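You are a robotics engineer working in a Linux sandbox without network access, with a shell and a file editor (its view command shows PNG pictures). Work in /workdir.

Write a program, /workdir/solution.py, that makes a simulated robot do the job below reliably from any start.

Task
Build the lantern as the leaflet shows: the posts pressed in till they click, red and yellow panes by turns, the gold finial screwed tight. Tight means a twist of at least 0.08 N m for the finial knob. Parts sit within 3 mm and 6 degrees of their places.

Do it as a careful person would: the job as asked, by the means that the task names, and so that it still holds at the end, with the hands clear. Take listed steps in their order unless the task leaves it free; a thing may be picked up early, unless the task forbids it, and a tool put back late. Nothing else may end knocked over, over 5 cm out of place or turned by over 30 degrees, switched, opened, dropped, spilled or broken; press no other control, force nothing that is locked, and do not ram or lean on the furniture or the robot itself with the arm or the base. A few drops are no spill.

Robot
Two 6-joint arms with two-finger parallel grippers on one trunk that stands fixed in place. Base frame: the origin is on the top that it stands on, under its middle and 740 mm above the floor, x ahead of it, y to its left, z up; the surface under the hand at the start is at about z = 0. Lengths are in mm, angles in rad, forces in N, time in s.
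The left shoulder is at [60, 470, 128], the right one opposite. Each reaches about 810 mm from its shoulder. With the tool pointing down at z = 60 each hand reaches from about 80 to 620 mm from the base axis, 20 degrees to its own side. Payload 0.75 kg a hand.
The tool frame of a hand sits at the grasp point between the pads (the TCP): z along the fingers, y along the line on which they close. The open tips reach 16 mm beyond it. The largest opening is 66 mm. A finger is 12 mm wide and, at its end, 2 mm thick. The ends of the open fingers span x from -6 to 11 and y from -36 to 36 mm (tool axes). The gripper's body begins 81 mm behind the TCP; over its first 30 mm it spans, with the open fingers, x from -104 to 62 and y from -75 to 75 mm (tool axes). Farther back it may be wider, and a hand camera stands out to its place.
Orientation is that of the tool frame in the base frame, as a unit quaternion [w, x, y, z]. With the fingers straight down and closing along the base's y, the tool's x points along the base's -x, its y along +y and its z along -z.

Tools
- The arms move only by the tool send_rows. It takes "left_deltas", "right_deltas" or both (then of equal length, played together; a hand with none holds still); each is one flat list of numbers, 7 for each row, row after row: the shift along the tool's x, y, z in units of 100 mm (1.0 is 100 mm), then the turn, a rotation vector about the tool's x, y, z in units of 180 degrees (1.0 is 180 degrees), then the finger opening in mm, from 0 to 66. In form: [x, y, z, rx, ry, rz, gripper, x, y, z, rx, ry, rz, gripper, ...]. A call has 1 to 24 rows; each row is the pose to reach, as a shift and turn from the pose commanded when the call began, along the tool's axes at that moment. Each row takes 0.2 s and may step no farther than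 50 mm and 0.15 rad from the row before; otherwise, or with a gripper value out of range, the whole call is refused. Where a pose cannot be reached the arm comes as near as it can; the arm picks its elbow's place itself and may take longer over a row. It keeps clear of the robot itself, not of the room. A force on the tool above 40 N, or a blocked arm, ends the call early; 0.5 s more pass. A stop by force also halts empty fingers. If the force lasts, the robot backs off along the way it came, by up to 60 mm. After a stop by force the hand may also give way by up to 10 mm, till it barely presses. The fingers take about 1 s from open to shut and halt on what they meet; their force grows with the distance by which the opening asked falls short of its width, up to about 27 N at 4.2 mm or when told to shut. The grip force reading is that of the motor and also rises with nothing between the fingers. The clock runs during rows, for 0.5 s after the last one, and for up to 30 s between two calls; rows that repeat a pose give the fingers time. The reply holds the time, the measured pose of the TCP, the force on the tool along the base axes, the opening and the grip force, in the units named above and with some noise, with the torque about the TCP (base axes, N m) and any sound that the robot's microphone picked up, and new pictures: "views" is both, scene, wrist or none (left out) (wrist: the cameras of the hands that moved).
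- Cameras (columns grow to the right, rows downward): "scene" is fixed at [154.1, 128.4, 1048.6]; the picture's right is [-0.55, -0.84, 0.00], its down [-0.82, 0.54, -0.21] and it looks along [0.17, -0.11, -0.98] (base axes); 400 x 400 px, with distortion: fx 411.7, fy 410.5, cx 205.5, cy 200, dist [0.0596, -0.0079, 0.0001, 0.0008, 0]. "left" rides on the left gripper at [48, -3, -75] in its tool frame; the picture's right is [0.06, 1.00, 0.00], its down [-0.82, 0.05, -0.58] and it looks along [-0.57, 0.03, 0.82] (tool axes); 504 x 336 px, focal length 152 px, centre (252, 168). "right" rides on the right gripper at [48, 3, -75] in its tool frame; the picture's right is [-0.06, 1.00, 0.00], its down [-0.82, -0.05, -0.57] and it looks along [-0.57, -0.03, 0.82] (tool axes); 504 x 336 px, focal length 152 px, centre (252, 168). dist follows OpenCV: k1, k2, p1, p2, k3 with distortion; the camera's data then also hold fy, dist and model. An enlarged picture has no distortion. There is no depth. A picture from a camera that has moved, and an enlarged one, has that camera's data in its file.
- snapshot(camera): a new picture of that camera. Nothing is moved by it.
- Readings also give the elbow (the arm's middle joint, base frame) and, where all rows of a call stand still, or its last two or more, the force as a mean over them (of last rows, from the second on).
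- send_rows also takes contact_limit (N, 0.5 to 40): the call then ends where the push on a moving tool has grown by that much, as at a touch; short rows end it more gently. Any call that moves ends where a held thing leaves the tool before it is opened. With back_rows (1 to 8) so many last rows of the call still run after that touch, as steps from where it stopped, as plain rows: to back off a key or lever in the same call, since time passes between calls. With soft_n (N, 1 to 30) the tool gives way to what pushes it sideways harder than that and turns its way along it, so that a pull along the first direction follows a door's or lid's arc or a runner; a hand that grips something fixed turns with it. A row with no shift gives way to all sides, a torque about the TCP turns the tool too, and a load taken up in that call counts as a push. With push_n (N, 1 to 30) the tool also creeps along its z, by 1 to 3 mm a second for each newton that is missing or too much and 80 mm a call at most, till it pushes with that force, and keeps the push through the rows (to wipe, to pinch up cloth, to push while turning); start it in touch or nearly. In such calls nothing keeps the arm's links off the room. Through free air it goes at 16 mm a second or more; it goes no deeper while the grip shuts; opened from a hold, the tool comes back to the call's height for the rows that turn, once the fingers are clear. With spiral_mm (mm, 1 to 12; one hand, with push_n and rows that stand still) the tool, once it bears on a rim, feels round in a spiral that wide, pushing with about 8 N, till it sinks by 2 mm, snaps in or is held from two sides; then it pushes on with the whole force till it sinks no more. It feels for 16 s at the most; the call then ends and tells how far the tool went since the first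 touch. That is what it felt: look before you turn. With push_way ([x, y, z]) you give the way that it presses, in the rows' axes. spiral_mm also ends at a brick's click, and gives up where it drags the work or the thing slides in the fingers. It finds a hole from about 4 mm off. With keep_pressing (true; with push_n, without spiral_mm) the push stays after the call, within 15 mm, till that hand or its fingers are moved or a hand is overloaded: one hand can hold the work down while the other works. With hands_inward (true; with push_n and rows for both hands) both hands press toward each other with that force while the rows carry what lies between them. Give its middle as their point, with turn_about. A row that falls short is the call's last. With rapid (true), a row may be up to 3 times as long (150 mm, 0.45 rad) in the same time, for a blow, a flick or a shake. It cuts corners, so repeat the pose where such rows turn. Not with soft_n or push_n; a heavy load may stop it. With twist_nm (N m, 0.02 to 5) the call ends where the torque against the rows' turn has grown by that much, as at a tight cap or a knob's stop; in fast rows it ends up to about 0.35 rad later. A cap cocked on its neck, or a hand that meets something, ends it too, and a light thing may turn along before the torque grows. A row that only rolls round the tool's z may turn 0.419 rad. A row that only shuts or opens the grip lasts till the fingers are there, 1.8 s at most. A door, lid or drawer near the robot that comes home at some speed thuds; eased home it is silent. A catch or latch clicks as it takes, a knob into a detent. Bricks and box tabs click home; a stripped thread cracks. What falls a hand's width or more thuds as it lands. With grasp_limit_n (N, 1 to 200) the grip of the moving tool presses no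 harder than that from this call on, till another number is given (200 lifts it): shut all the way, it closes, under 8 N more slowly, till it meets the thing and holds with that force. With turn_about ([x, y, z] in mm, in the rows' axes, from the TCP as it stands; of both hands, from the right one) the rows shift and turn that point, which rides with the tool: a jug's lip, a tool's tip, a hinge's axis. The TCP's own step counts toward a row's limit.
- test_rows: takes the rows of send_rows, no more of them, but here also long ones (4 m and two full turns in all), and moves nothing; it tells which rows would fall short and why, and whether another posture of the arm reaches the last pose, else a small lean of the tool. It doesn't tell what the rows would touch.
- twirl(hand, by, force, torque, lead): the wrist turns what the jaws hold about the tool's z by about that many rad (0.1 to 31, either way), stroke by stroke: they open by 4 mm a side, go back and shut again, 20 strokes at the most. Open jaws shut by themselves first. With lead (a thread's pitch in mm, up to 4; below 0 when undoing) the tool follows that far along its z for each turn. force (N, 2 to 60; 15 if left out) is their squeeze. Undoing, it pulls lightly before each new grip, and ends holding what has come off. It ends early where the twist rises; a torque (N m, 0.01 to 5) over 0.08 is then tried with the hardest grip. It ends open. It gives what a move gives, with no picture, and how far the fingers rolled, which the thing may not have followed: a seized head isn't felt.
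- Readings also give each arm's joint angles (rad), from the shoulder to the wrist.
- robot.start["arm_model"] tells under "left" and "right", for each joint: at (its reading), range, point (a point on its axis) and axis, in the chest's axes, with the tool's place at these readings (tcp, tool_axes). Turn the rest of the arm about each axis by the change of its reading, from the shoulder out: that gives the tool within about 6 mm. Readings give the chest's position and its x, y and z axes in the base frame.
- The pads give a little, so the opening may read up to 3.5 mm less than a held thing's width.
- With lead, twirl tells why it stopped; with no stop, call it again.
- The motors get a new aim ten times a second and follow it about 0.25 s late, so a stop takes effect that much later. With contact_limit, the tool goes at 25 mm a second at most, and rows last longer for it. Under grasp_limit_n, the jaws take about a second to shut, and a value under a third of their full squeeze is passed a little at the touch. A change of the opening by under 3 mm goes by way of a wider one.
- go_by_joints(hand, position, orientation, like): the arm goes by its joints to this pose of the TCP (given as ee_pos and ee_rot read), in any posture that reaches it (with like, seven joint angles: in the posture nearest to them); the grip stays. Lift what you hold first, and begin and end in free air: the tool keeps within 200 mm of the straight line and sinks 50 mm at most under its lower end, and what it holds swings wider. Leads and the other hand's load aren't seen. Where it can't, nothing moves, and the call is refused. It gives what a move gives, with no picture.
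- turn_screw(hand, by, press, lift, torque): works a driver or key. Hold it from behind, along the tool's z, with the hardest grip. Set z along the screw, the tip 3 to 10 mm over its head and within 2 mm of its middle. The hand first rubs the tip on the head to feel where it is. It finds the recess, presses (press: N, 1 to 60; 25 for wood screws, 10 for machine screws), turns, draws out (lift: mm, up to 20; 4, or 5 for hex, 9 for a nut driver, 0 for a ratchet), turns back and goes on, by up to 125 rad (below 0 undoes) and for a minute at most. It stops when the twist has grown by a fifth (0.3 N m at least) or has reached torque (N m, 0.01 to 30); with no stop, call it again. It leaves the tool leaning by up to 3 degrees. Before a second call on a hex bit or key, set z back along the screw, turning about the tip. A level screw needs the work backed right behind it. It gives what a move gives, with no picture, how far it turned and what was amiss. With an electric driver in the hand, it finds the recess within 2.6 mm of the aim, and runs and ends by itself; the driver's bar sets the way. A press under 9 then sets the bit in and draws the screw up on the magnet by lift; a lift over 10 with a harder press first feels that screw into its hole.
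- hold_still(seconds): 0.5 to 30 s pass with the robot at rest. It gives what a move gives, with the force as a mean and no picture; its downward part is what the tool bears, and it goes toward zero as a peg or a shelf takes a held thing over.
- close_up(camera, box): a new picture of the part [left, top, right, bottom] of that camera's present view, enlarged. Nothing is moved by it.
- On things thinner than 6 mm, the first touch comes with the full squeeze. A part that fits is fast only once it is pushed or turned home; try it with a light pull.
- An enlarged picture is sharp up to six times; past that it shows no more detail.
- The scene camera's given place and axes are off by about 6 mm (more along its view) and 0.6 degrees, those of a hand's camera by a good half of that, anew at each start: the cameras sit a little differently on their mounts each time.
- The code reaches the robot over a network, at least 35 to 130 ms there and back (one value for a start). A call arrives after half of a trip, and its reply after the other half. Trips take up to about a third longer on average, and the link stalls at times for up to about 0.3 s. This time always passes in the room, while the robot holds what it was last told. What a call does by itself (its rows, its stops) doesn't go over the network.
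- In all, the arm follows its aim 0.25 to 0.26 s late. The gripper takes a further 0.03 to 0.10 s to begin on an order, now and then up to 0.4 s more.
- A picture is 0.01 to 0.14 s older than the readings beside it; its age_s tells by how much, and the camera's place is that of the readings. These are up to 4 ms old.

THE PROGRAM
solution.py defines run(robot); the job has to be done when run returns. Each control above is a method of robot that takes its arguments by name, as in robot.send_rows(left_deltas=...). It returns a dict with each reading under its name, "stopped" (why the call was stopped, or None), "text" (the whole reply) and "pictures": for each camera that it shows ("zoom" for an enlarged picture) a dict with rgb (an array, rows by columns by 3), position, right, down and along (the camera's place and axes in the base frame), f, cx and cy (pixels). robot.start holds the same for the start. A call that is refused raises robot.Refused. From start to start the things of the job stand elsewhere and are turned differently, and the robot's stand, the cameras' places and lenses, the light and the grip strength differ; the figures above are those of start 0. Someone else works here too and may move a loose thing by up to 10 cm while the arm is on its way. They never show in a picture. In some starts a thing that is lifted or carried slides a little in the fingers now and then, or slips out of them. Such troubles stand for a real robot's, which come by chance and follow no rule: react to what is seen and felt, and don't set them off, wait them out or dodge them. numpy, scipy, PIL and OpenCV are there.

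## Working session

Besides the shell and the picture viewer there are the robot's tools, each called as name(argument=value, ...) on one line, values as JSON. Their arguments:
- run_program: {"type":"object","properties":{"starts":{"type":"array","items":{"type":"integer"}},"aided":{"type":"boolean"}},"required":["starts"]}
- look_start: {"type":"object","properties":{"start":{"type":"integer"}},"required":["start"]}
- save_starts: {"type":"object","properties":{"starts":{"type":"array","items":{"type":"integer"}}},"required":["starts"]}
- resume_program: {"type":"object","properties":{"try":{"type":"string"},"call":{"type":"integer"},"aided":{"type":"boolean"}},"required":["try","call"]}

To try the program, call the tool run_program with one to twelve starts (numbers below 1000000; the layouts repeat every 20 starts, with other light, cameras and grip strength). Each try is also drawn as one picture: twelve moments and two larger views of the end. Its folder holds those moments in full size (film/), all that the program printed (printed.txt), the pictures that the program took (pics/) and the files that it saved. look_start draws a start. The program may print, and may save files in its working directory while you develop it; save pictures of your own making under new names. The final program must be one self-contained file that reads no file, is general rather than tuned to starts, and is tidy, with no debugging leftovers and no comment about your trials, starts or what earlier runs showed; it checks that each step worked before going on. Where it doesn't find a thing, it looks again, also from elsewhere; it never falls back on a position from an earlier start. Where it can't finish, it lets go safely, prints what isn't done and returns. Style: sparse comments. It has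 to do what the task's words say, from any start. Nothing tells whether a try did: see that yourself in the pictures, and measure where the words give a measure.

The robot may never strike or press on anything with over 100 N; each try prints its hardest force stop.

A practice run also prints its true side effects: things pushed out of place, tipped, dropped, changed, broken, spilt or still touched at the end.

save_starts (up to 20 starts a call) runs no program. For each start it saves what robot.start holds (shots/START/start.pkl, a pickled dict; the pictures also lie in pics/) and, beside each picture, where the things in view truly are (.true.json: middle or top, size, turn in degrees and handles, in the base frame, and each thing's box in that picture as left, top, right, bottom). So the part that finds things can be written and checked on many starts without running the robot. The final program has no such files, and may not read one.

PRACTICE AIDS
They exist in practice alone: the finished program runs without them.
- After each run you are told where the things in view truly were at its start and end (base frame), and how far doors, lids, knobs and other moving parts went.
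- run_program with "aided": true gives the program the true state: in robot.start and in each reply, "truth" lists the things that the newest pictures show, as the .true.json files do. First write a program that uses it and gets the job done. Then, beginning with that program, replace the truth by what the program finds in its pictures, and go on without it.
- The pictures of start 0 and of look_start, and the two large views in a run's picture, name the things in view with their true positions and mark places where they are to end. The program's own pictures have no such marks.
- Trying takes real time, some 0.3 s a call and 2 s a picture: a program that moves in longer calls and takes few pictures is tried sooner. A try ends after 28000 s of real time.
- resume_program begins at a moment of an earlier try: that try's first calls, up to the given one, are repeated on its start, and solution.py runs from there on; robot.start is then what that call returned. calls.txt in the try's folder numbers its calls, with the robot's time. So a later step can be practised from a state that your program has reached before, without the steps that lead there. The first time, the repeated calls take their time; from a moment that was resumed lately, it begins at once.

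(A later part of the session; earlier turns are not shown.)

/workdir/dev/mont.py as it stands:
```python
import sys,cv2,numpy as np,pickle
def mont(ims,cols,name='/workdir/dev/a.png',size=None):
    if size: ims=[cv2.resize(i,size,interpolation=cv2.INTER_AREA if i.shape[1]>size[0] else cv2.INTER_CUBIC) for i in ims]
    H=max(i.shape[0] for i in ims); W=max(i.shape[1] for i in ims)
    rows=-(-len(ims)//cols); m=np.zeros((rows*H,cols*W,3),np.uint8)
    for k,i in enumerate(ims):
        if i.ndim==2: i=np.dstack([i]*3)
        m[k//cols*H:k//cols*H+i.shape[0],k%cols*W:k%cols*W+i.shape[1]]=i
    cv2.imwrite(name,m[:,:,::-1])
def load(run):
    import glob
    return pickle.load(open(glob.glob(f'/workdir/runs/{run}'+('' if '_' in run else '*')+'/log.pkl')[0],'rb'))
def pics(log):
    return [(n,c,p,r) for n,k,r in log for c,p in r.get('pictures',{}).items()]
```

```bash
cd /workdir/dev; cat parts/40_room* parts/50_spot* parts/60_job*
```

```text
# ---------------------------------------------------------------- free ways

FIXTURES = [(0, 0, 3000, -100, 0), (0, 0, 45, 0, 1000), (60, 470, 115, 0, 210), (60, -470, 115, 0, 210)]


def hand_balls(gap):
    """Spheres (x, y, z, radius) that outline the hand."""
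    finger = np.vstack([np.linspace(a, b, 10) for a, b in zip(FINGER[:4], FINGER[4:])])
    finger = np.c_[finger + (0, gap / 2, 0), np.zeros(len(finger))]
    rail = [(x, y, -93, 14) for x in (-18, 0, 18) for y in np.linspace(-62, 62, 7)]
    cameras = [(48, y, -80, 16) for y in (-10, 10)] + [(x, 0, -115, 32) for x in (-75, -40, 30)]
    return np.vstack([finger, finger * (1, -1, 1, 1), rail, cameras,
                      [(0, 0, z, 42) for z in (-140, -170, -200)]])


class Room:
    """Distances from an arm, and what it holds, to the things around it."""

    def __init__(self, arm, solids, gap, loaded=False):
        self.arm, self.solids, self.balls = arm, solids, hand_balls(gap)
        if loaded:
            balls = arm.load.kind.balls
            self.balls = np.vstack([self.balls, np.c_[apply(arm.hold, balls[:, :3]), balls[:, 3]]])

    def lowest(self, tool):
        return (tool[..., 2, :3] @ self.balls[:, :3].T - self.balls[:, 3]).min(-1) + tool[..., 2, 3]

    def clearance(self, tool):
        """The least distance for each of these tool poses."""
        P = self.balls[:, :3] @ tool[..., :3, :3].swapaxes(-1, -2) + tool[..., None, :3, 3]
        points = P.reshape(-1, 3)
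        x, y, r, low, high = self.solids.T
        near = ((x + r > points[:, 0].min() - 70) & (x - r < points[:, 0].max() + 70)
                & (y + r > points[:, 1].min() - 70) & (y - r < points[:, 1].max() + 70))
        x, y, r, low, high = self.solids[near].T
        aside = np.hypot(P[..., :1] - x, P[..., 1:2] - y) - r
        above = np.maximum(P[..., 2:] - high, low - P[..., 2:])
        away = np.where((aside > 0) & (above > 0), np.hypot(aside, above), np.maximum(aside, above))
        return (away.min(-1) - self.balls[:, 3]).min(-1)

    def way(self, goal, floor):
        """Corners of a free joint path from here to the goal, over `floor` but for its ends."""
        for margin, widening in ((16, 0.2), (10, 0.1), (5, 0.02)):
            corners = self.search(goal, floor, margin, widening)
            if corners:
                return corners
        raise Trouble(f"no free way for the {self.arm.hand} arm")

    def search(self, goal, floor, margin, widening):
        """A lazy roadmap; near its ends the path may be as tight as they are."""
        arm, rng = self.arm, np.random.default_rng(margin)
        nodes = [arm.q, goal]
        ends = arm.tool(np.array(nodes))
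        end_room, end_low = self.clearance(ends), self.lowest(ends)
        known = {}
        for q, T, low in zip(nodes[:], ends, end_low):
            if low < floor:
                shifts = [UP * (floor + 8 - low)] + [polar(90, yaw_of(T) + k * np.pi / 4, (floor - low) * 0.8)
                                                     for k in range(8)]
                near = [arm.reach(pose(shift) @ T, q) for shift in shifts if self.clearance(pose(shift) @ T) > 5]
                nodes += [q for q in near if q is not None]

        def free(a, b):
            reach = abs(b - a) @ (600, 550, 400, 300, 330, 150)
            tool = arm.tool(np.linspace(a, b, int(reach / 14) + 2))
            off = tool[:, None, :3, 3] - ends[:, :3, 3]
            least = np.minimum((end_low - 4 + 2.5 * widening * norm(off[..., :2])).min(1), floor)
            need = np.minimum((end_room - 1.5 + widening * norm(off)).min(1), margin)
            return (self.lowest(tool) >= least).all() and all(
                (self.clearance(tool[i:i + 12]) >= need[i:i + 12]).all() for i in range(0, len(tool), 12))

        for _ in range(5):
            probes = apply_all(arm.tool(np.array(nodes)), [(0, 0, 100), (0, 80, -100), (0, -80, -100)])
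            length = norm(probes[:, None] - probes).mean(-1) + 40
            for (i, j), ok in known.items():
                if not ok:
                    length[i, j] = length[j, i] = 0
            while True:
                before = dijkstra(length, indices=1, return_predecessors=True)[1]
                if before[0] < 0:
                    break
                route = [0]
                while route[-1] != 1:
                    route.append(before[route[-1]])
                for i, j in zip(route, route[1:]):
                    if (i, j) not in known:
                        known[i, j] = known[j, i] = free(nodes[i], nodes[j])
                    if not known[i, j]:
                        length[i, j] = length[j, i] = 0
                        break
                else:
                    return [nodes[i] for i in route]
            for _ in range(24):
                share = np.clip(rng.uniform(-0.6, 1.6), 0, 1)
                q = arm.q + (goal - arm.q) * share
                T = arm.tool(q)
                rise = rng.uniform(0, 190)
                T[:3, 3] += UP * rise - polar(rng.uniform(0, 1.3) ** 2 * rise, arm.heading(T[:3, 3]))
                T[:2, 3] += rng.normal(0, 30, 2) * (rng.random() < 0.6)
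                q = arm.reach(T, q)
                if q is not None and self.clearance(T) > min(margin, end_room.min() + 4):
                    nodes.append(q)
        return None


def apply_all(T, P):
    return np.asarray(P, float) @ T[:, :3, :3].swapaxes(1, 2) + T[:, None, :3, 3]


# ---------------------------------------------------------------- spotting

def spot_base(view, around, reach):
    """The best guess at the base, from the dark hexagon of its slots."""
    pitch = 1.5
    g = np.arange(-reach - 85, reach + 85, pitch)
    grid = around + np.stack([*np.meshgrid(g, g), np.zeros((len(g), len(g)))], -1)
    image = view.sample(np.log(view.rgb[..., 0].astype(np.float32) + 20), view.pixels(grid), 4.5)
    image = cv2.morphologyEx(image, cv2.MORPH_BLACKHAT, np.ones((9, 9), np.uint8))
    image = cv2.GaussianBlur(np.minimum(image, 0.6), (0, 0), 1.2)
    found = []
    for scale in (0.94, 1, 1.06):
        for yaw in np.arange(0, SIXTH, 3 * DEG):
            mask = np.zeros((111, 111), np.float32)
            corners = apply(flat(55, 55, 0, yaw), hexagon(HOLE_RING * scale / pitch))[:, :2]
            cv2.polylines(mask, [corners.round().astype(np.int32)], True, 1, 3)
            match = cv2.matchTemplate(image, cv2.GaussianBlur(mask, (0, 0), 1.2), cv2.TM_CCOEFF_NORMED)
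            _, score, _, (i, j) = cv2.minMaxLoc(match)
            found.append((score, scale, yaw, i, j))
    _, scale, yaw, i, j = max(found)
    eye = view.T[:3, 3]
    return flat(*(eye + (grid[j + 55, i + 55] - eye) / scale), yaw)


def ramp(x, zero, one):
    return np.clip((x - zero) / (one - zero), 0, 1)


def log_colours(view):
    return np.log(cv2.GaussianBlur(view.rgb.astype(np.float32), (0, 0), 0.8) + 12)


def tints(view):
    """How much each pixel looks like each material, judged against the table's colour."""
    colours = log_colours(view) - view.table
    light = colours[..., 1]
    red, yellow = colours[..., 0] - light, light - colours[..., 2]
    return {"brown": ramp(red, 0.05, 0.15) * ramp(red, 0.75, 0.55) * ramp(light, -0.3, -0.7) * ramp(yellow, 0.45, 0.3),
            "red": ramp(red, 0.4, 0.65),
            "yellow": ramp(yellow, 0.36, 0.55) * ramp(red, 0.6, 0.4),
            "cream": ramp(np.hypot(red - 0.07, yellow - 0.145), 0.065, 0.035) * ramp(light, -0.9, -0.6),
            "table": ramp(np.hypot(red, yellow), 0.05, 0.025) * ramp(light, -1.3, -0.9)}


def table_grid(low, high, pitch):
    x, y = np.meshgrid(*(np.arange(a, b, pitch) for a, b in zip(low[:2], high[:2])))
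    return np.stack([x, y, 0 * x], -1)


class Survey:
    """Several views of a stretch of the table, in which parts are found by colour and shape."""

    def __init__(self, views, low, high):
        self.views, self.low, self.high = views, low, high
        self.tints = [tints(view) for view in views]

    def discount(self, things):
        self.views = [view.without(things) for view in self.views]

    def seen(self, P, tint):
        """For each view: whether it shows these points, and how much they have the tint."""
        uvs = [view.pixels(P) for view in self.views]
        return (np.array([view.sample(255 - view.covered, uv) == 255 for view, uv in zip(self.views, uvs)]),
                np.array([view.sample(maps[tint], uv) for view, maps, uv in zip(self.views, self.tints, uvs)]))

    def layer(self, P, tint):
        shown, values = self.seen(P, tint)
        weights = shown / (1 + (norm(P - [[[view.T[:3, 3]]] for view in self.views]) / 450) ** 4)
        return ((weights * values).sum(0) / (weights.sum(0) + 0.1)).astype(np.float32)

    def find(self, group, span):
        """The score and the pose, turned by up to `span`, at which these things show best."""
        marks = {}
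        for thing in group:
            inside, around = (apply(thing.T, points) for points in thing.kind.marks)
            sets = [(thing.tint, inside, 1), (thing.tint, around, -1)]
            if thing.kind in (CANDLE, FINIAL):
                sets = [(thing.tint, inside, 0.7), (thing.tint, around, -0.7), ("table", around * (1, 1, 0), 0.3)]
            for tint, points, weight in sets:
                for x, y, z in points:
                    marks.setdefault((tint, 5 * round(z / 5)), []).append((x, y, weight / len(points) / len(group)))
        marks = {key: np.array(mark) for key, mark in marks.items()}
        turns = np.arange(-span, span + 1e-6, 7.5 * DEG)
        T = self.match(marks, self.low, self.high, 5.0, turns)[1]
        margin = 15 + max(norm(mark[:, :2]).max() for mark in marks.values())
        turns = yaw_of(T) + np.arange(-6, 6.1, 1.5) * DEG * (span > 0)
        return self.match(marks, T[:3, 3] - margin, T[:3, 3] + margin, 1.5, np.unique(turns))

    def match(self, marks, low, high, pitch, turns):
        grid = table_grid(low, high, pitch)
        layers = {(tint, z): self.layer(grid + UP * z, tint) for tint, z in marks}
        half = int(max(norm(mark[:, :2]).max() for mark in marks.values()) / pitch) + 1
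        found = []
        for turn in turns:
            score = 0
            for key, mark in marks.items():
                cells = (apply(flat(0, 0, 0, turn), mark)[:, :2] / pitch).round().astype(int) + half
                kernel = np.zeros((2 * half + 1,) * 2, np.float32)
                np.add.at(kernel, (cells[:, 1], cells[:, 0]), mark[:, 2])
                score = score + cv2.filter2D(layers[key], -1, kernel, borderType=cv2.BORDER_CONSTANT)
            _, top, _, (i, j) = cv2.minMaxLoc(cv2.GaussianBlur(score, (0, 0), 2.2 / pitch))
            found.append((top, flat(*grid[j, i], turn)))
        return max(found, key=lambda match: match[0])

    def clutter(self, known, pitch=16.0):
        """Upright cylinders over all that is neither bare table nor among the known ones."""
        grid = table_grid(self.low, self.high, pitch)
        solid = (norm(grid[..., None, :2] - known[:, :2]) > known[:, 2] + 25).all(-1)
        heights = np.zeros(solid.shape)
        for z in range(0, 240, 20):
            shown, table = self.seen(grid + UP * z, "table")
            solid &= shown.any(0) & ((shown * table).max(0) < 0.7)
            if z == 0:
                solid = binary_opening(solid, np.ones((2, 2)))
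            heights[solid] = z + 25
        cells = grid[heights > 0]
        return np.c_[cells[:, :2], np.full(len(cells), 0.8 * pitch), cells[:, 2], heights[heights > 0]]


# ---------------------------------------------------------------- the job

ERROR_SPREAD = np.array([0.01, 0.01, 0.01, 0.05, 0.05, 0.05, 1.2, 0.6, 2, 0.01, 0.01, 0.01, 2, 2, 3])
TABLE_CORNERS = np.array([-50.0, -580.0]), np.array([780.0, 540.0])
LOOKOUTS = [(330, 110, 290, 0, 20), (440, 250, 270, -35, 5), (330, 340, 290, -10, 20),
            (170, 250, 290, 0, 0), (230, 150, 290, 40, 0)]
LEAST_SCORE = {PANE: 0.25, POST: 0.3, ROOF: 0.45, FRAME: 0.4, CANDLE: 0.45, FINIAL: 0.55}
TIGHT = 0.18
PECKS = [(0, 0)] + ring_of(1.0, 6) + ring_of(2.0, 10)


class Seat:
    """Where a part goes: a pose on the part that carries it, or on the table.

    sort: whether the part just rests there, clicks in, or is set on a stud
    aside: how far out along the seat's x the part comes in from
    """

    def __init__(self, carrier, T, sort="rest", aside=0.0):
        self.carrier, self.local, self.sort, self.aside = carrier, T, sort, aside

    @property
    def T(self):
        return self.carrier.T @ self.local if self.carrier else self.local

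    def approach(self, kind):
        return self.T[:3, 0] * self.aside + UP * (kind.entry + 20)


class Job:
    def __init__(self, robot):
        self.arms = [Arm(robot, hand) for hand in ("left", "right")]
        self.things, self.decoys = [], []
        self.clutter = np.zeros((0, 5))
        self.base = self.busy = None
        self.floor = 175.0

    def all(self, kind, placed=False):
        return [thing for thing in self.things if thing.kind is kind and thing.placed == placed]

    # ------------------------------------------------------------ moving

    def solids(self, without=None):
        return np.vstack([FIXTURES, self.clutter] + [t.solids() for t in self.things if t is not without])

    def room(self, arm, gap=None):
        return Room(arm, self.solids(arm.load), arm.gap if gap is None else gap, arm.load is not None)

    def travel(self, arm, goal, grip=None):
        if self.busy not in (None, arm):
            self.park(self.busy)
        self.busy = arm
        q = arm.reach(goal) if goal.ndim == 2 else goal
        if q is None:
            raise Trouble(f"out of the {arm.hand} arm's reach")
        room = self.room(arm, max(grip or 0, arm.gap))
        if room.clearance(arm.tool(q)) < 0:
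            raise Trouble(f"no room for the {arm.hand} hand")
        arm.follow(arm.spaced(room.way(q, self.floor), 40), grip)
        arm.fix_aim()

    def travel_to_best(self, arm, tools, cost, grip=None):
        """Goes to the cheapest of these tool poses that is free and within reach."""
        cost = cost + arm.strain(tools)
        room = self.room(arm, max(grip or 0, arm.gap))
        for k in np.argsort(cost)[:np.isfinite(cost).sum()]:
            q = arm.reach(tools[k]) if room.clearance(tools[k]) > 16 else None
            if q is not None:
                return self.travel(arm, q, grip)
        raise Trouble(f"the {arm.hand} hand finds no place to go")

    def park(self, arm, grip=None):
        self.travel(arm, pointing((290, arm.side * 410, 290), -arm.side * 0.3), grip)
        self.busy = None

    def overlook(self, arm, middle, height, turn=0.0):
        """Goes to where the camera has a good view of this point."""
        views = np.array([(lean, aside) for lean in range(0, 50, 10) for aside in range(-60, 61, 30)]) * DEG
        tools = [pointing(middle, arm.heading(middle) + aside, lean) for lean, aside in views]
        tools = np.array([T @ pose((8, 0, (height - middle[2]) / T[2, 2])) for T in tools])
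        self.travel_to_best(arm, tools, 2 * views[:, 0] ** 2 + 2 * (views[:, 1] - turn) ** 2, FULL_OPEN)

    def rise(self, arm, by):
        """Straight up, as far as the arm reaches."""
        for share in (1, 0.7, 0.4):
            T = raised(arm.tool(), by * share)
            if arm.reach(T, arm.q) is not None:
                return arm.glide(T, 10)

    # ------------------------------------------------------------ calibrating

    def find_fingers(self, arm):
        """Sees where the camera sits against the fingers."""
        starts = [pose((x, y, z)) for x in (-5, 0, 5) for y in (-4, 0, 4) for z in (-8, 0, 8)]
        for x, y in ((290, 410), (250, 150), (180, 300), (330, 250)):
            self.travel(arm, pointing((x, arm.side * y, 290), -arm.side * 0.3), 44)
            view = arm.look(apply(arm.tool(), [(0, y, z) for y in (-42, 42) for z in (-5, 30)]))
            view.T, view.covered = arm.mount, 0 * view.covered
            edges = finger_edges(arm.gap)
            fit = best_fit([(view, lambda eye: edges)], np.eye(4), (6, 6, 8, 1e-4, 1e-4, 1e-4), 4, starts)
            if fit.share > 0.7:
                arm.lens = inv(fit.T) @ arm.mount
                arm.error[6:9] = gap_between(arm.mount, arm.lens)[:3]
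                return
        raise Trouble(f"cannot make out the {arm.hand} fingers")

    def sight_base(self, view, around, reach):
        fit = best_fit([(view, base_edges)], spot_base(view, around, reach), (20, 20, 20, 0.1, 0.1, 0.1), 7)
        return fit if fit.share > 0.7 and fit.seen > 150 else None

    def find_base(self, arm):
        for x, y in ((300, -40), (400, -40), (200, -40), (300, -170), (300, 100)):
            middle = np.array([x, y, BASE_TOP])
            self.overlook(arm, middle + (30, 0, 0), 260)
            fit = self.sight_base(arm.look(middle + hexagon(200)), middle, 140)
            if fit:
                return np.r_[fit.T[:2, 3], BASE_TOP]
        raise Trouble("the base is not to be seen")

    def study_base(self, arm, middle):
        """Sights the base from many sides, to calibrate the arm and to learn the table's colour."""
        sightings, colours = [], []
        for turn, lean, aside in ((0, 0, 0), (85, 0, 0), (30, 22, 30), (0, 40, 0), (-30, 22, -30),
                                  (-85, 0, 0), (-140, -12, 0), (10, 15, 0)):
            heading = arm.heading(middle)
            for more in (0, 8, 16, 24):
                T = pointing(middle, heading + turn * arm.side * DEG, lean * DEG)
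                T[:3, :3] = rot(polar(-more * DEG, heading + np.pi / 2)) @ T[:3, :3]
                q = arm.reach(T @ pose((8, aside, (215 - middle[2]) / T[2, 2])))
                if q is not None:
                    break
            else:
                continue
            self.travel(arm, q, FULL_OPEN)
            view = arm.look(Thing(BASE, pose(middle)).points(15))
            fit = self.sight_base(view, middle, 60)
            if fit:
                sightings.append((view, inv(view.T) @ fit.T))
                ring = apply(fit.T, rings(115, 40, -BASE_TOP))
                colours += list(view.sample(log_colours(view), view.pixels(ring)[None])[0][view.shows(ring)])
        if len(sightings) < 4:
            raise Trouble(f"the {arm.hand} camera does not see the base")
        arm.table = np.median(colours, 0)
        self.calibrate(arm, sightings)

    def calibrate(self, arm, sightings):
        """Fits the joints' offsets and the camera's mount so that all sightings of the base agree."""
        mean = np.r_[np.zeros(6), gap_between(arm.mount, arm.lens)[:3], np.zeros(6)]
        known = self.base is not None
        start = self.base.T if known else sightings[0][0].T @ sightings[0][1]
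        start = np.array([*start[:2, 3], yaw_of(start)])

        def misses(x):
            error, (bx, by, yaw) = mean + x[:15] * ERROR_SPREAD, start + x[15:] * (not known)
            out = [x[:15], x[15:] * 1e-3]
            for view, seen in sightings:
                T = arm.camera(view.q, error) @ seen
                T = T @ flat(0, 0, 0, -SIXTH * round((yaw_of(T) - yaw) / SIXTH))
                out.append(gap_between(flat(bx, by, BASE_TOP, yaw), T) / (0.3, 0.3, 0.5, 0.003, 0.003, 0.002))
            return np.concatenate(out)

        x = least_squares(misses, np.zeros(18), loss="soft_l1", f_scale=2).x
        arm.error = mean + x[:15] * ERROR_SPREAD
        tips = pose(PADS)
        arm.lens = tips @ pose(R=arm.mount[:3, :3] @ rot(arm.error[9:12]) @ arm.lens[:3, :3].T) @ inv(tips) @ arm.lens
        if not known:
            bx, by, yaw = start + x[15:]
            self.base = Thing(BASE, flat(bx, by, BASE_TOP, yaw))
            self.things.append(self.base)

    # ------------------------------------------------------------ finding the parts

    def look_around(self, arm, shift=(0, 0, 0)):
        views = []
        for x, y, z, heading, lean in LOOKOUTS:
            T = pointing(np.add((x, arm.side * y, z), shift), arm.side * heading * DEG, lean * DEG)
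            if arm.reach(T) is not None and self.room(arm, FULL_OPEN).clearance(T) > 10:
                self.travel(arm, T, FULL_OPEN)
                views.append(arm.look())
        return views

    def get_ready(self):
        for arm in self.arms:
            self.park(arm, 44)
        views, middle = [], None
        for arm in self.arms[::-1]:
            self.find_fingers(arm)
            middle = self.find_base(arm) if middle is None else middle
            self.study_base(arm, middle)
            views += self.look_around(arm)
        for shift in ((60, 0, -20), (-40, -50, 0), None):
            missing = self.take_stock(views)
            if missing is None:
                self.floor = 80.0
                return
            if shift is None:
                raise Trouble(f"the {missing.name} is not to be seen")
            views += [view for arm in self.arms for view in self.look_around(arm, shift)]

    def take_stock(self, views):
        """Finds all parts and obstacles in these views; gives the kind that it misses, if any."""
        survey, found = Survey(views, *TABLE_CORNERS), [self.base]
        survey.discount(found)
        panes = [Thing(PANE, flat(x, y, PANE.rest), tint) for x in (-44, 0, 44)
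                 for y, tint in ((40, "red"), (-40, "yellow"))]
        posts = [Thing(POST, flat(x, y, POST.rest)) for x in (-26, 26) for y in (-52, 0, 52)]
        for group, stand, span in ((panes, [Thing(RACK)], 180), (posts, [Thing(HOLDER)], 90),
                                   ([Thing(ROOF)], [], 30), ([Thing(FRAME)], [], 30),
                                   ([Thing(CANDLE)], [], 0), ([Thing(FINIAL)], [], 0)):
            score, T = survey.find(group, span * DEG)
            if score < LEAST_SCORE[group[0].kind]:
                return group[0].kind
            for thing in group + stand:
                thing.T = T @ thing.T
            survey.discount(group + stand)
            found += group + stand
        self.things = found
        self.clutter = survey.clutter(np.vstack([FIXTURES[1:]] + [thing.solids() for thing in found]))
        return None

    def search_for(self, arm, thing):
        """Looks for a part that is not where it was: nearby first, then all over."""
        kind, middle = thing.kind, thing.T[:3, 3] * (1, 1, 0)
        group = self.all(kind) if kind in (POST, PANE) else [thing]
        stand = self.all({POST: HOLDER, PANE: RACK}.get(kind))
        layout = [Thing(kind, pose(-middle) @ t.T, t.tint) for t in group]
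        views = []
        for wide in (False, True):
            if wide:
                views += [view for each in self.arms for view in self.look_around(each)]
            for turn in () if wide else (-50, 0, 50):
                self.overlook(arm, middle, 260, turn * DEG)
                views.append(arm.look())
            survey = Survey(views, *(TABLE_CORNERS if wide else (middle - 230, middle + 230)))
            survey.discount([t for t in self.things + self.decoys if t not in group + stand])
            score, T = survey.find(layout, 30 * DEG * (kind not in (CANDLE, FINIAL)))
            if score > LEAST_SCORE[kind]:
                for t in group + stand:
                    t.T = T @ pose(-middle) @ t.T
                return
        raise Trouble(f"the {kind.name} is not to be seen")
```

```bash
cd /workdir/dev; cat parts/70_handle* parts/80_build*
```

```text
    # ------------------------------------------------------------ looking at a part

    def clear_of(self, view, thing):
        """The view with all that stands before the thing marked as covered."""
        def in_the_way(other):
            nearer = norm(other.T[:2, 3] - view.T[:2, 3]) < norm(thing.T[:2, 3] - view.T[:2, 3])
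            higher = other.T[2, 3] + other.kind.height > thing.T[2, 3] + 15
            return other is not thing and higher and (nearer or thing.kind.height < 20)

        return view.without(filter(in_the_way, self.things))

    def sight(self, arm, thing, reach):
        """A fit of a part that stands within `reach` of where it was."""
        view = self.clear_of(arm.look(thing.points(reach + 6)), thing)
        away = thing.T[:3, 3] - view.T[:3, 3]
        shifts = [pose(polar(d * reach, np.arctan2(away[1], away[0]))) for d in (-1, -0.5, 0, 0.5, 1)]
        doubt = np.array([reach, reach, 1.5, 0.005, 0.005, reach / 60 if thing.kind.folds < 12 else 1e-3])
        starts = [shift @ thing.T for shift in shifts]
        if thing.kind is PANE:
            doubt[3:5] = 0.01, 0.04
            starts = [T @ step((0, 0, 0, 0, a * reach / 3 * DEG, 0)) for T in starts[::2] for a in range(-2, 3)]
        elif thing.kind.folds == 6:
            starts = [T @ flat(0, 0, 0, a * reach * DEG) for T in starts[::2] for a in (-1, 0, 1)]
        return best_fit([(view, thing.edges)], thing.T, doubt, reach, starts)

    def sight_lantern(self, arm, reach):
        """A fit of the base, helped by the tops of the posts that stand in it."""
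        posts = self.all(POST, True)
        view = arm.look(np.vstack([thing.points(reach + 6) for thing in [self.base, *posts]]))
        sights = [(self.clear_of(view, self.base), base_edges)]
        if posts:
            crown = crown_edges([inv(self.base.T) @ post.T for post in posts])
            sights.append((view.without([arm.load] if arm.load else []), crown))
        starts = [self.base.T @ pose(shift) for shift in ring_of(reach, 6, 0)] if reach > 3 else []
        return best_fit(sights, self.base.T, (reach, reach, 0.8, 0.004, 0.004, reach / 150), max(reach, 2.5), starts)

    def sight_carrier(self, arm, carrier, reach):
        """Where the base or a built-in part is, as seen from here; None if it is not seen well."""
        for reach in (reach, 9):
            fit = self.sight_lantern(arm, reach) if carrier is self.base else self.sight(arm, carrier, reach)
            if fit.share > 0.55 and fit.good > 15:
                return fit.T
        return None

    def check_carrier(self, arm, carrier, turn=0):
        """Looks where the part that is to carry the next one stands."""
        height = max([235] + [t.T[2, 3] + t.kind.height + 90 for t in self.things if t.seat and t.T[2, 3] > 100])
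        for turn in (turn, turn - 45, turn + 45):
            self.overlook(arm, carrier.T[:3, 3], height, turn * DEG)
            T = self.sight_carrier(arm, carrier, 5)
            if T is not None:
                return self.move_carrier(carrier, T)
        raise Trouble(f"the {carrier.kind.name} is not where it was")

    def move_carrier(self, carrier, T):
        change = flat(*T[:2, 3], carrier.T[2, 3], yaw_of(T)) @ inv(carrier.T)
        for thing in self.things:
            if thing is carrier or (thing.placed and carrier is self.base):
                thing.T = change @ thing.T

    def sight_load(self, arm):
        """The best fit of the part in the fingers, and whether it is clearly better than the known hold."""
        thing = arm.load
        thing.T = arm.held()
        sights = [(self.clear_of(arm.look(thing.points(12)), thing), thing.edges)]
        pads = arm.tool() @ pose(PADS)
        lever = carried(inv(thing.T) @ pads) * (3, 0.7, 3, 0.012, 0.05, 0.012)
        doubt = lever @ lever.T

        def slid(slides, turns):
            return [pads @ step((0, 0, slide, 0, a * DEG, 0)) @ inv(pads) @ thing.T for slide in slides for a in turns]

        fit = best_fit(sights, thing.T, doubt, 3, slid((0, 4), (-3, -1.5, 0, 1.5, 3)))
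        if fit.share < 0.6:
            fit = best_fit(sights, thing.T, 4 * doubt, 3, [fit.T] + slid((-4, 0, 4, 8, 12), range(-12, 13, 3)))
        same = best_fit(sights, thing.T, doubt / 900, 1)
        moved_by = norm(fit.T[:3, 3] - thing.T[:3, 3])
        return inv(arm.tool()) @ fit.T, fit.good > 1.15 * same.good + 4 and fit.share > 0.5 and moved_by > 0.8

    def show_against_table(self, arm, toward):
        """Carries the load to where the camera sees it against bare table."""
        here = raised(arm.tool(), self.floor + 10 - self.room(arm).lowest(arm.tool()))
        spots = table_grid(toward - 300, toward + 300, 25).reshape(-1, 3) + UP * here[2, 3]
        turns = [wrap(arm.heading(spot) - arm.heading(here[:3, 3])) for spot in spots]
        tools = np.array([pose(spot, rot(UP * turn) @ here[:3, :3]) for spot, turn in zip(spots, turns)])
        eyes = apply_all(tools, [arm.lens[:3, 3]])
        rays = apply_all(tools, apply(arm.hold, np.outer((0, 0.4, 0.7), UP * arm.load.kind.height))) - eyes
        behind = (eyes - rays * eyes[..., 2:] / rays[..., 2:])[..., None, :2]
        solids = self.solids(arm.load)[1:]
        bare = (norm(behind - solids[:, :2]) - solids[:, 2]).min((1, 2))
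        detour = norm(spots - here[:3, 3]) + norm(spots - toward)
        self.travel_to_best(arm, tools, np.maximum(45 - bare, 0) / 6 + detour / 100)

    # ------------------------------------------------------------ picking

    def best_turn(self, arm, room, T, turns, grip, approach):
        """Of the part's like poses T @ turn, the one that suits the arm best, and its cost."""
        tools = np.array([pose(approach * share) @ T @ turns @ grip for share in (0, 0.5, 1)])
        cost = arm.strain(tools).mean(0)
        open_ = np.isfinite(cost)
        if open_.any():
            clear = room.clearance(tools[:, open_]).min(0)
            cost[open_] += np.where(clear > 1, np.maximum(12 - clear, 0) ** 2 / 30, np.inf)
        for k in np.argsort(cost)[:3]:
            if np.isfinite(cost[k]) and all(arm.reach(tool) is not None for tool in tools[::2, k]):
                return T @ turns[k], cost[k]
        return T, np.inf

    def plan(self, things, seat):
        """The cheapest way to bring one of these things to the seat: cost, arm, thing, its pose, grip."""
        kind, best = things[0].kind, (np.inf, None, None, None, None)
        for arm in self.arms:
            for thing in sorted(things, key=lambda t: norm(t.T[:3, 3] - arm.shoulder))[:2]:
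                taking, putting = (Room(arm, self.solids(thing), gap) for gap in (kind.opening, kind.width + 12))
                for grip, cost in kind.grips:
                    if cost < best[0]:
                        T, more = self.best_turn(arm, taking, thing.T, kind.turns, grip, UP * (kind.brink + 20))
                        cost += more
                    if cost < best[0]:
                        cost += self.best_turn(arm, putting, seat.T, kind.turns, grip, 1.3 * seat.approach(kind))[1]
                    if cost < best[0]:
                        best = cost, arm, thing, T, grip
        return best

    def take(self, arm, thing, grip):
        """Goes down on the part, looking at it on the way, and grips it; False if it is not there."""
        kind = thing.kind
        self.travel(arm, raised(thing.T @ grip, kind.brink + 20), kind.opening)
        for reach, height in ((6, kind.brink), (2.5, 0)):
            fit = self.sight(arm, thing, reach)
            if fit.share < 0.5 or fit.good < 15:
                return False
            thing.T = fit.T
            path = arm.line(raised(thing.T @ grip, height), 10)
            arm.follow(path, **({} if height else {"contact_limit": 25}))
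        arm.settle(path[-1], PADS, 0.9, 4)
        arm.set_grip(0, grasp_limit_n=200)
        if not arm.grips(kind):
            return False
        between_pads = gap_between(arm.tool(), thing.T @ grip) * (1, 0, 1, 0, 1, 0)
        arm.load, arm.hold, thing.sunk = thing, step(between_pads) @ inv(grip), -np.inf
        thing.T = flat(*thing.T[:3, 3], yaw_of(thing.T))
        thing.seat = thing.seat or Seat(None, thing.T)
        return True

    def fetch(self, things, seat):
        """Grips one of these like parts, so that it can be put into the seat; gives the arm."""
        for attempt in range(6):
            _, arm, thing, T, grip = self.plan(things, seat)
            if arm is None:
                raise Trouble(f"no arm can bring the {things[0].kind.name} to its place")
            thing.T = T
            try:
                if self.take(arm, thing, grip):
                    return arm
            except Trouble:
                arm.fix_aim()
            arm.set_grip(thing.kind.opening)
            self.rise(arm, 50)
            if attempt == 2 and thing.kind in (CANDLE, FINIAL):
                self.decoys.append(Thing(thing.kind, thing.T))
            self.search_for(arm, thing)
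        raise Trouble(f"cannot get hold of the {things[0].kind.name}")

    # ------------------------------------------------------------ putting in

    def draw_out(self, arm, seat, P):
        """Takes the load from its pose P in the seat to where the seat is approached from."""
        approach = seat.approach(arm.load.kind)
        arm.glide(raised(P, approach[2]) @ inv(arm.hold), 7)
        if seat.aside:
            arm.glide(pose(approach) @ P @ inv(arm.hold), 5)

    def line_up(self, arm, seat, show):
        """Brings the load over the seat, and gives its pose in the seat as seen from there."""
        kind, approach = arm.load.kind, seat.approach(arm.load.kind)
        room = Room(arm, self.solids(arm.load), kind.width + 12)
        for again in (False, True):
            if show or again:
                self.show_against_table(arm, seat.T[:3, 3])
            arm.hold = self.sight_load(arm)[0]
            P, cost = self.best_turn(arm, room, seat.T, kind.turns, inv(arm.hold), approach)
            if not np.isfinite(cost):
                raise Trouble(f"the {kind.name} does not reach its place as it is held")
            self.travel(arm, pose(approach) @ P @ inv(arm.hold))
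            hold, has_slid = self.sight_load(arm)
            if not has_slid:
                break
        else:
            if norm((hold - arm.hold)[:3, 3]) > 2.5:
                arm.hold = hold
        if seat.carrier and kind not in (FRAME, ROOF):
            T = self.sight_carrier(arm, seat.carrier, 2)
            if T is None:
                raise Trouble(f"the {seat.carrier.kind.name} is not where it was")
            P = T @ inv(seat.carrier.T) @ P
            self.move_carrier(seat.carrier, T)
        if seat.aside:
            arm.glide(raised(P, kind.entry + 8) @ inv(arm.hold), 4)
        return P

    def peck(self, arm, touch):
        """Hovers just over the pose of first touch, then dips by the shoulder; tells how far it sank."""
        q = arm.line(touch @ inv(arm.hold), 50)[-1]
        rise = np.eye(6)[1] / arm.jacobian(q, touch[:3, 3])[2, 1]
        arm.glide(arm.tool(q + 5 * rise), 4)
        arm.settle(q + (arm.held()[2, 3] - touch[2, 3]) * rise, arm.hold[:3, 3], 0.6, 3)
        dip = (arm.held()[2, 3] - touch[2, 3] + 6) * rise
        arm.follow([arm.q - dip * k / 3 for k in (1, 2, 3)])
        return touch[2, 3] - arm.held()[2, 3]

    def feel_in(self, arm, seat, P, offsets):
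        """Pecks about P till the load sinks in; gives the pose at which it did, or None."""
        touch = raised(P, arm.load.kind.entry)
        enough = self.peck(arm, pose(4 * arm.tool()[:3, 1]) @ touch) + 2 if seat.sort == "stud" else 3
        for x, y in offsets:
            sunk = self.peck(arm, pose((x, y, 0)) @ touch)
            if sunk > enough:
                return pose((x / 2, y / 2, 0)) @ P
            if sunk < -4 or norm((arm.held() - touch)[:2, 3] - (x, y)) > 5:
                break
        return None

    def press_home(self, arm, seat, P):
        """Presses the load down to P; tells whether it got there."""
        for force in {"click": (1, 4, 9, 15), "rest": (1, 3), "stud": (0.5,)}[seat.sort]:
            arm.press(P @ inv(arm.hold), arm.hold[:3, 3], force)
            short = arm.held()[2, 3] - P[2, 3]
            home = "snap" in arm.heard if seat.sort == "click" else short < 1.8 or seat.sort == "stud"
            if home:
                break
        arm.relax()
        return short > -3.5 and (home or short < 1)

    def fit_in(self, arm, seat):
        """Puts the load into the seat and lets go of it."""
        thing = arm.load
        for attempt, offsets in enumerate((PECKS[:7], PECKS, PECKS)):
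            P, arm.heard = self.line_up(arm, seat, attempt or thing.kind in (PANE, FINIAL)), ""
            found = self.feel_in(arm, seat, P, offsets)
            if found is not None and self.press_home(arm, seat, found):
                return self.let_go(arm, seat, P)
            self.draw_out(arm, seat, P)
        raise Trouble(f"the {thing.kind.name} does not go into its place")

    def let_go(self, arm, seat, P):
        thing, arm.load = arm.load, None
        turn = max(thing.kind.turns, key=lambda turn: np.trace((inv(seat.T @ turn) @ P)[:3, :3]))
        thing.T, thing.seat = seat.T @ turn, seat if seat.carrier else None
        thing.sunk = thing.kind.entry if thing.kind is PANE else -np.inf
        arm.set_grip(thing.kind.width + 14)
        self.rise(arm, thing.kind.brink + 5)

    def sight_seated(self, arm, thing):
        """How far a part's middle is seen from where it belongs, along its own axes; None if it is not seen."""
        view = self.clear_of(arm.look(thing.points(12)), thing)
        lean = 0.04 if thing.kind is PANE else 0.01
        starts = [raised(thing.T, dz) @ step((0, 0, 0, 0, a * lean, 0)) for dz in (0, 6) for a in (-1.6, -0.8, 0, 0.8, 1.6)]
        fit = best_fit([(view, thing.edges)], thing.T, (0.8, 0.8, 3, 0.01, lean, 0.01), 3, starts)
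        middle = UP * thing.kind.height / 2
        return apply(inv(thing.T) @ fit.T, middle) - middle if fit.share > 0.45 else None

    def confirm(self, arm, thing):
        """Makes sure that the part has stayed in its seat."""
        if thing.seat.sort != "rest":
            return
        for turn in (None, 0, 50):
            if turn is not None:
                self.check_carrier(arm, self.base, turn)
            off = self.sight_seated(arm, thing)
            if off is not None and off[2] < 4:
                return
        raise Trouble(f"the {thing.kind.name} is not in its place")

    def install(self, things, seat):
        """Takes one of these like parts, puts it into the seat, and gives it."""
        for attempt in range(4):
            if attempt or things[0].kind in (FRAME, ROOF, FINIAL):
                self.check_carrier(self.plan(things, seat)[1] or self.nearest_arm(seat.T), seat.carrier)
            arm = self.fetch(things, seat)
            thing = arm.load
            try:
                self.draw_out(arm, thing.seat, thing.T)
                self.fit_in(arm, seat)
                self.confirm(arm, thing)
                thing.placed = True
                return thing
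            except Trouble:
                self.recover(arm, thing)
        raise Trouble(f"the {things[0].kind.name} does not go into its place")

    def recover(self, arm, thing):
        """Puts the load back where it came from, or looks for it if it is lost."""
        arm.fix_aim()
        if arm.load:
            arm.set_grip(0)
            if arm.grips(thing.kind):
                self.rise(arm, 25)
                return self.fit_in(arm, thing.seat)
            thing.T = arm.held()
        arm.load = thing.seat = None
        thing.T = flat(*thing.T[:2, 3], thing.kind.rest, yaw_of(thing.T))
        arm.set_grip(thing.kind.opening)
        self.rise(arm, 50)
        self.search_for(arm, thing)

    def nearest_arm(self, T):
        return min(self.arms, key=lambda arm: norm(T[:3, 3] - arm.shoulder))

    # ------------------------------------------------------------ the steps

    def is_taken(self, seat):
        return any(thing.placed and norm((thing.T - seat.T)[:3, 3]) < 8 for thing in self.things)

    def put_candle(self):
        if self.all(CANDLE):
            self.install(self.all(CANDLE), Seat(self.base, pose(-12 * UP)))

    def put_posts(self):
        arm = self.nearest_arm(self.all(HOLDER)[0].T)
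        seats = [Seat(self.base, raised(hole_place(k), -11), "click") for k in range(6)]
        for seat in sorted(seats, key=lambda seat: -norm(seat.T[:3, 3] - arm.shoulder)):
            if not self.is_taken(seat):
                self.install(self.all(POST), seat)

    def put_panes(self):
        arm = self.nearest_arm(self.all(RACK)[0].T)
        seats = [Seat(self.base, raised(slot_place(k), -12), aside=30) for k in range(6)]
        far = np.argmax([norm(seat.T[:3, 3] - arm.shoulder) for seat in seats])
        for k, seat in enumerate(seats[far:] + seats[:far]):
            if self.is_taken(seat):
                continue
            panes = [pane for pane in self.all(PANE) if pane.tint == ("red", "yellow")[k % 2]]
            if self.plan(panes, seat)[0] > 5:
                panes = self.pass_on(panes, seat, [s for s in seats if s is not seat and not self.is_taken(s)])
            self.install(panes, seat)

    def pass_on(self, panes, seat, free):
        """Stands a pane in a slot from which the other arm can bring it to the seat, if that is easier."""
        costs = [self.plan(panes, via)[0] + self.plan([Thing(PANE, via.T)], seat)[0] for via in free]
        if min(costs, default=np.inf) >= self.plan(panes, seat)[0]:
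            return panes
        pane = self.install(panes, free[np.argmin(costs)])
        pane.placed = False
        return [pane]

    def straighten_panes(self):
        """A pane may tip against the wall of its slot; such panes are stood upright."""
        for turn in (0, 30, -30):
            arm = self.busy or self.nearest_arm(self.base.T)
            self.check_carrier(arm, self.base, turn)
            offs = {pane: self.sight_seated(arm, pane) for pane in self.all(PANE, True)}
            leaning = [pane for pane, off in offs.items() if off is None or abs(off[0]) > 1.4]
            for pane in leaning:
                self.steady(pane)
            if not leaning:
                break

    def steady(self, pane):
        """Brings the fingers round the pane and shuts them till it just has play, so that it rights itself."""
        _, arm, _, T, grip = self.plan([pane], Seat(None, pane.T))
        if arm is None:
            return
        pane.T = T
        self.travel(arm, raised(pane.T @ grip, PANE.brink + 10), 28)
        arm.glide(pane.T @ grip, 8)
        bias = 0.0
        for _ in range(5):
            T = self.sight_carrier(arm, self.base, 2)
            if T is None:
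                break
            goal = T @ inv(self.base.T) @ pane.T @ pose((bias, 0, 0)) @ grip
            self.move_carrier(self.base, T)
            off = self.sight_seated(arm, pane)
            if off is None or abs(off[0]) < 1.2:
                break
            bias -= 0.3 * np.sign(off[0])
            arm.settle(arm.line(goal, 50)[-1], PADS, 0.35)
            for opening in (6.2, 22):
                arm.set_grip(opening)
                arm.call("hold_still", seconds=1)
        arm.set_grip(28)
        self.rise(arm, PANE.brink + 5)

    def put_frame(self):
        if self.all(FRAME):
            self.straighten_panes()
            self.install(self.all(FRAME), Seat(self.base, pose(122 * UP)))

    def put_roof(self):
        if self.all(ROOF):
            self.install(self.all(ROOF), Seat(self.all(FRAME, True)[0], pose(5 * UP)))

    def put_finial(self):
        seat = Seat(self.all(ROOF, True)[0], pose(60 * UP), "stud")
        for _ in range(3):
            finial = self.install(self.all(FINIAL), seat) if self.all(FINIAL) else self.all(FINIAL, True)[0]
            if self.screw_tight(self.nearest_arm(seat.T), seat):
                return
            finial.T, finial.placed = raised(seat.T, 6), False
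        raise Trouble("the finial does not get tight")

    def screw_tight(self, arm, seat):
        """Turns the finial down in long strokes of the wrist; a light grip slips where it seats."""
        middle = seat.T[:3, 3] + 22 * UP
        for lean in np.arange(0, 12) * DEG:
            upright = pointing(middle, arm.heading(middle), lean) @ pose(-10 * UP)
            if np.isfinite(arm.strain(upright)):
                break
        behind = upright @ pose((45, 0, -10))
        self.travel(arm, behind, 44)
        arm.glide(upright, 8)
        unrolled, tight = arm.q[5], False
        for _ in range(12):
            arm.roll(-2.6 - arm.q[5])
            arm.fix_aim()
            q = arm.line(upright @ flat(0, 0, 0, arm.q[5] - unrolled), 50)[-1]
            arm.follow([q])
            arm.settle(q, 10 * UP, 0.7, 3)
            arm.set_grip(0, grasp_limit_n=7)
            seated = arm.roll(4.8, 0.26, twist_nm=0.08)[0]
            arm.set_grip(0, grasp_limit_n=200)
            there = arm.grips(FINIAL)
            tight = there and self.tighten(arm, 12 if seated else 2)
            arm.set_grip(42)
            if tight or not there:
                break
        arm.roll(unrolled - arm.q[5])
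        arm.fix_aim()
        arm.glide(behind, 8)
        return tight

    def tighten(self, arm, steps):
        """Turns on in small steps till the twist is well over what is asked; False if it does not rise."""
        twists = [0.0]
        while steps > 0 and len(twists) < 25:
            steps -= twists[-1] < 0.11
            twists.append(arm.roll(0.03 if twists[-1] < 0.11 else 0.012)[1])
            if min(twists[-2:]) > TIGHT:
                return True
            steps += steps == 0 and twists[-1] >= 0.11
        return False

    def build(self):
        if not self.all(HOLDER):
            self.get_ready()
        for put in (self.put_candle, self.put_posts, self.put_panes, self.put_frame, self.put_roof, self.put_finial):
            put()

    def withdraw(self):
        for arm in sorted(self.arms, key=lambda arm: arm is not self.busy):
            self.park(arm)
```

```bash
cd /workdir/runs/028_start19; ls; ls film | head -20; grep -n "install\|TROUBLE" trace.txt | head -60; cat ../../dev/dbg.py; cat ../../dev/v1.py; cat ../../dev/harness.py
```

```text
calls.txt
cp_0.pkl
cp_1.pkl
cp_2.pkl
cp_3.pkl
cp_4.pkl
cp_5.pkl
cp_6.pkl
cp_8.pkl
cp_9.pkl
cp_fail.pkl
film
film.png
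log.pkl
notes.pkl
pics
printed.txt
solution.py
trace.txt
00_0s.png
01_30s.png
02_67s.png
03_98s.png
04_126s.png
05_160s.png
06_216s.png
07_272s.png
08_339s.png
09_423s.png
10_553s.png
11_653s.png
29:[95 151s] === install candle 0
47:[120 195s] === install post 1
65:[142 230s] === install post 2
83:[169 272s] === install post 3
100:[193 307s] === install post 4
117:[216 343s] === install post 5
136:[236 377s] === install post 6
153:[263 417s] === install pane 7
170:[288 461s] === install pane 7
188:[315 509s] === install pane 8
212:[352 565s] === install pane 9
217:[400 643s] TROUBLE the pane is not to be seen ['put_panes', 'install', 'install', 'fetch', 'search_for']
from mont import *
from lib import *
np.set_printoptions(suppress=True,linewidth=170,precision=2)
K6=np.array([1,1,1,57.3,57.3,57.3])
class Fake:
    def __init__(s,st): s.start=st
def bright(i): return (255*(i/255.)**.6).astype(np.uint8)
def draw(v,items,sc=1):
    im=bright(v.rgb); im[v.covered>0]=im[v.covered>0]//2+np.array([0,0,70],np.uint8)
    im=cv2.resize(im,None,fx=sc,fy=sc,interpolation=cv2.INTER_CUBIC)
    for shape,T in items:
        E=moved(T,shape(apply(inv(T),v.T[:3,3]))); sh=v.shows(E[:,:3]); E=E[sh]
        if not len(E): continue
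        uv=v.pixels(E[:,:3]); t,n,st=v.find_edges(E,2.5); ok=(st>.02)&(norm(t-uv)<1.2)
        for u,o in zip(uv,ok): cv2.circle(im,tuple(((u+.5)*sc*16-8).astype(int)),14,(0,255,0) if o else (255,0,255),-1,8,4)
    return im
def refine(items,shape,g,sig,reaches=(8,5,3,2.5,2.5),psig=(5,5,1,.02,.02,.2)):
    """items: list of (views,T); shape(g,eye); returns g and poses"""
    g=np.array(g,float); n=len(g); x=np.zeros(n+6*len(items)); sig=np.array(sig,float); psig=np.array(psig,float)
    def un(x): return g+x[:n]*sig,[T@step(x[n+6*i:n+6*i+6]*psig) for i,(V,T) in enumerate(items)]
    for reach in reaches:
        gg,Ts=un(x); M=[]
        for i,(V,_) in enumerate(items):
            for v in V:
                eye=apply(inv(Ts[i]),v.T[:3,3]); E=moved(Ts[i],shape(gg,eye)); M.append((i,v,eye,v.shows(E[:,:3]))+v.find_edges(E,reach))
        def f(x):
            gg,Ts=un(x)
            return np.concatenate([((v.pixels(apply(Ts[i],shape(gg,eye)[:,:3]))-t)*nn).sum(1)*sh*np.clip(st/.04-.25,0,1) for i,v,eye,sh,t,nn,st in M]+[x*.5])
        o=least_squares(f,x,loss='cauchy',f_scale=reach/4,max_nfev=8); x=o.x
    return un(x)
def seg(a,b,out,rise,n=6):
    a,b=np.array(a,float),np.array(b,float); t=(b-a)/norm(b-a); u=np.linspace(.08,.92,n)[:,None]
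    return np.c_[a+(b-a)*u,np.tile(np.r_[t,out,rise],(n,1))]
def fl(eye,low,high,rise,n=6):
    toward=np.arctan2(eye[1],eye[0]); slope=(high[0]-low[0])/(high[1]-low[1])
    spread=np.arccos(np.clip((low[0]+slope*(eye[2]-low[1]))/norm(eye[:2]),-1,1))
    return np.vstack([seg(polar(low[0],a,low[1]),polar(high[0],a,high[1]),polar(1,a),rise,n) for a in(toward-spread,toward+spread)])
def ol(c,rise,n=6):
    c=np.array(c,float); m=c.mean(0); return np.vstack([seg(a,b,(a+b)/2-m,rise,n) for a,b in zip(c,np.roll(c,-1,0))])
import tools,glob,lib
tools.slim(vars(lib))
def rundir(run): return glob.glob(f'/workdir/runs/{run}'+('' if '_' in run else '*'))[0]
def notes(run): return tools.stream(vars(lib),rundir(run)+'/notes.pkl')
def calls(run): return list(tools.stream({},rundir(run)+'/log.pkl'))
def cp(run,name): return tools.restore(vars(lib),rundir(run)+f'/cp_{name}.pkl',None)[0]
def overlay(v,E,label='',sc=1):
    im=draw(v,[(lambda e:E,np.eye(4))] if E is not None else [],sc); cv2.putText(im,label,(3,14),0,.5,(255,255,0),1); return im
def fits(N,sel=lambda n:True):
    return [overlay(n[3],n[4],f'{n[0]} {n[2]} {n[7]:.2f} {n[8]}') for n in N if n[1]=='fit' and sel(n)]
def side(v,xy,z0,z1,w,sc=6,grid=10):
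    xy=np.array(xy,float); n=np.r_[xy-v.T[:2,3],0]; n/=norm(n); t=np.cross(n,UP)
    a=np.arange(-w,w,1/sc); z=np.arange(z1,z0,-1/sc); P=np.r_[xy,0]+a[None,:,None]*t+z[:,None,None]*UP
    im=bright(v.sample(v.rgb,v.pixels(P)))
    for k,zz in enumerate(z):
        if abs(zz-grid*round(zz/grid))<.5/sc: im[k,::5]=(0,255,255); cv2.putText(im,str(int(round(zz))),(0,k),0,.4,(255,255,0))
    for k,aa in enumerate(a):
        if abs(aa-grid*round(aa/grid))<.5/sc: im[::5,k]=(0,255,255)
    return im
from dbg import *
import sys
run=sys.argv[1]; a,b=int(sys.argv[2]),int(sys.argv[3]); key=sys.argv[4] if len(sys.argv)>4 else ''
ims=[]; seen=None
for n in notes(run):
    if n[1]=='fit' and a<=n[0]<=b and key in n[2] and n[0]!=seen:
        seen=n[0]; ims.append(overlay(n[3],n[4],f'{n[0]} {n[2]} {n[7]:.2f} {n[8]}'))
    if n[0]>b: break
mont(ims[:12],3)


import sys, pickle, time, traceback, os, glob
sys.path.insert(0,'/workdir/dev')
from logger import Proxy
import tools
cv2.setNumThreads(1)
np.set_printoptions(suppress=True,linewidth=200,precision=2)
K6=np.array([1,1,1,57.3,57.3,57.3])
class H:
    R=None
def say(*a): H.R.say(*a)
def begin(robot,resume=None):
    R=H.R=Proxy(robot); tools.slim(globals())
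    if resume is None: return Job(R)
    job,n=tools.restore(globals(),resume,R); R.offset=n
    for a in job.arms: a.take_in(robot.start)
    return job
def checkpoint(job,name): tools.store(job,name,H.R.calls()); say('checkpoint',name)
def after(cls,name):
    def deco(f):
        old=getattr(cls,name)
        def new(*a,**k):
            r=old(*a,**k); f(r,*a,**k); return r
        setattr(cls,name,new)
    return deco
def note_fit(name,view,shape,guess,fit,*more):
    H.R.note('fit',name,view,moved(fit.T,shape(apply(inv(fit.T),view.T[:3,3]))),guess,fit.T,fit.share,fit.seen,*more)
def guarded(body,resume=None):
    def run(robot):
        job=begin(robot,resume)
        try: body(job)
        except Exception:
            say(traceback.format_exc()); print(traceback.format_exc().splitlines()[-1]); checkpoint(job,'fail')
        finally: H.R.save()
    return run
```

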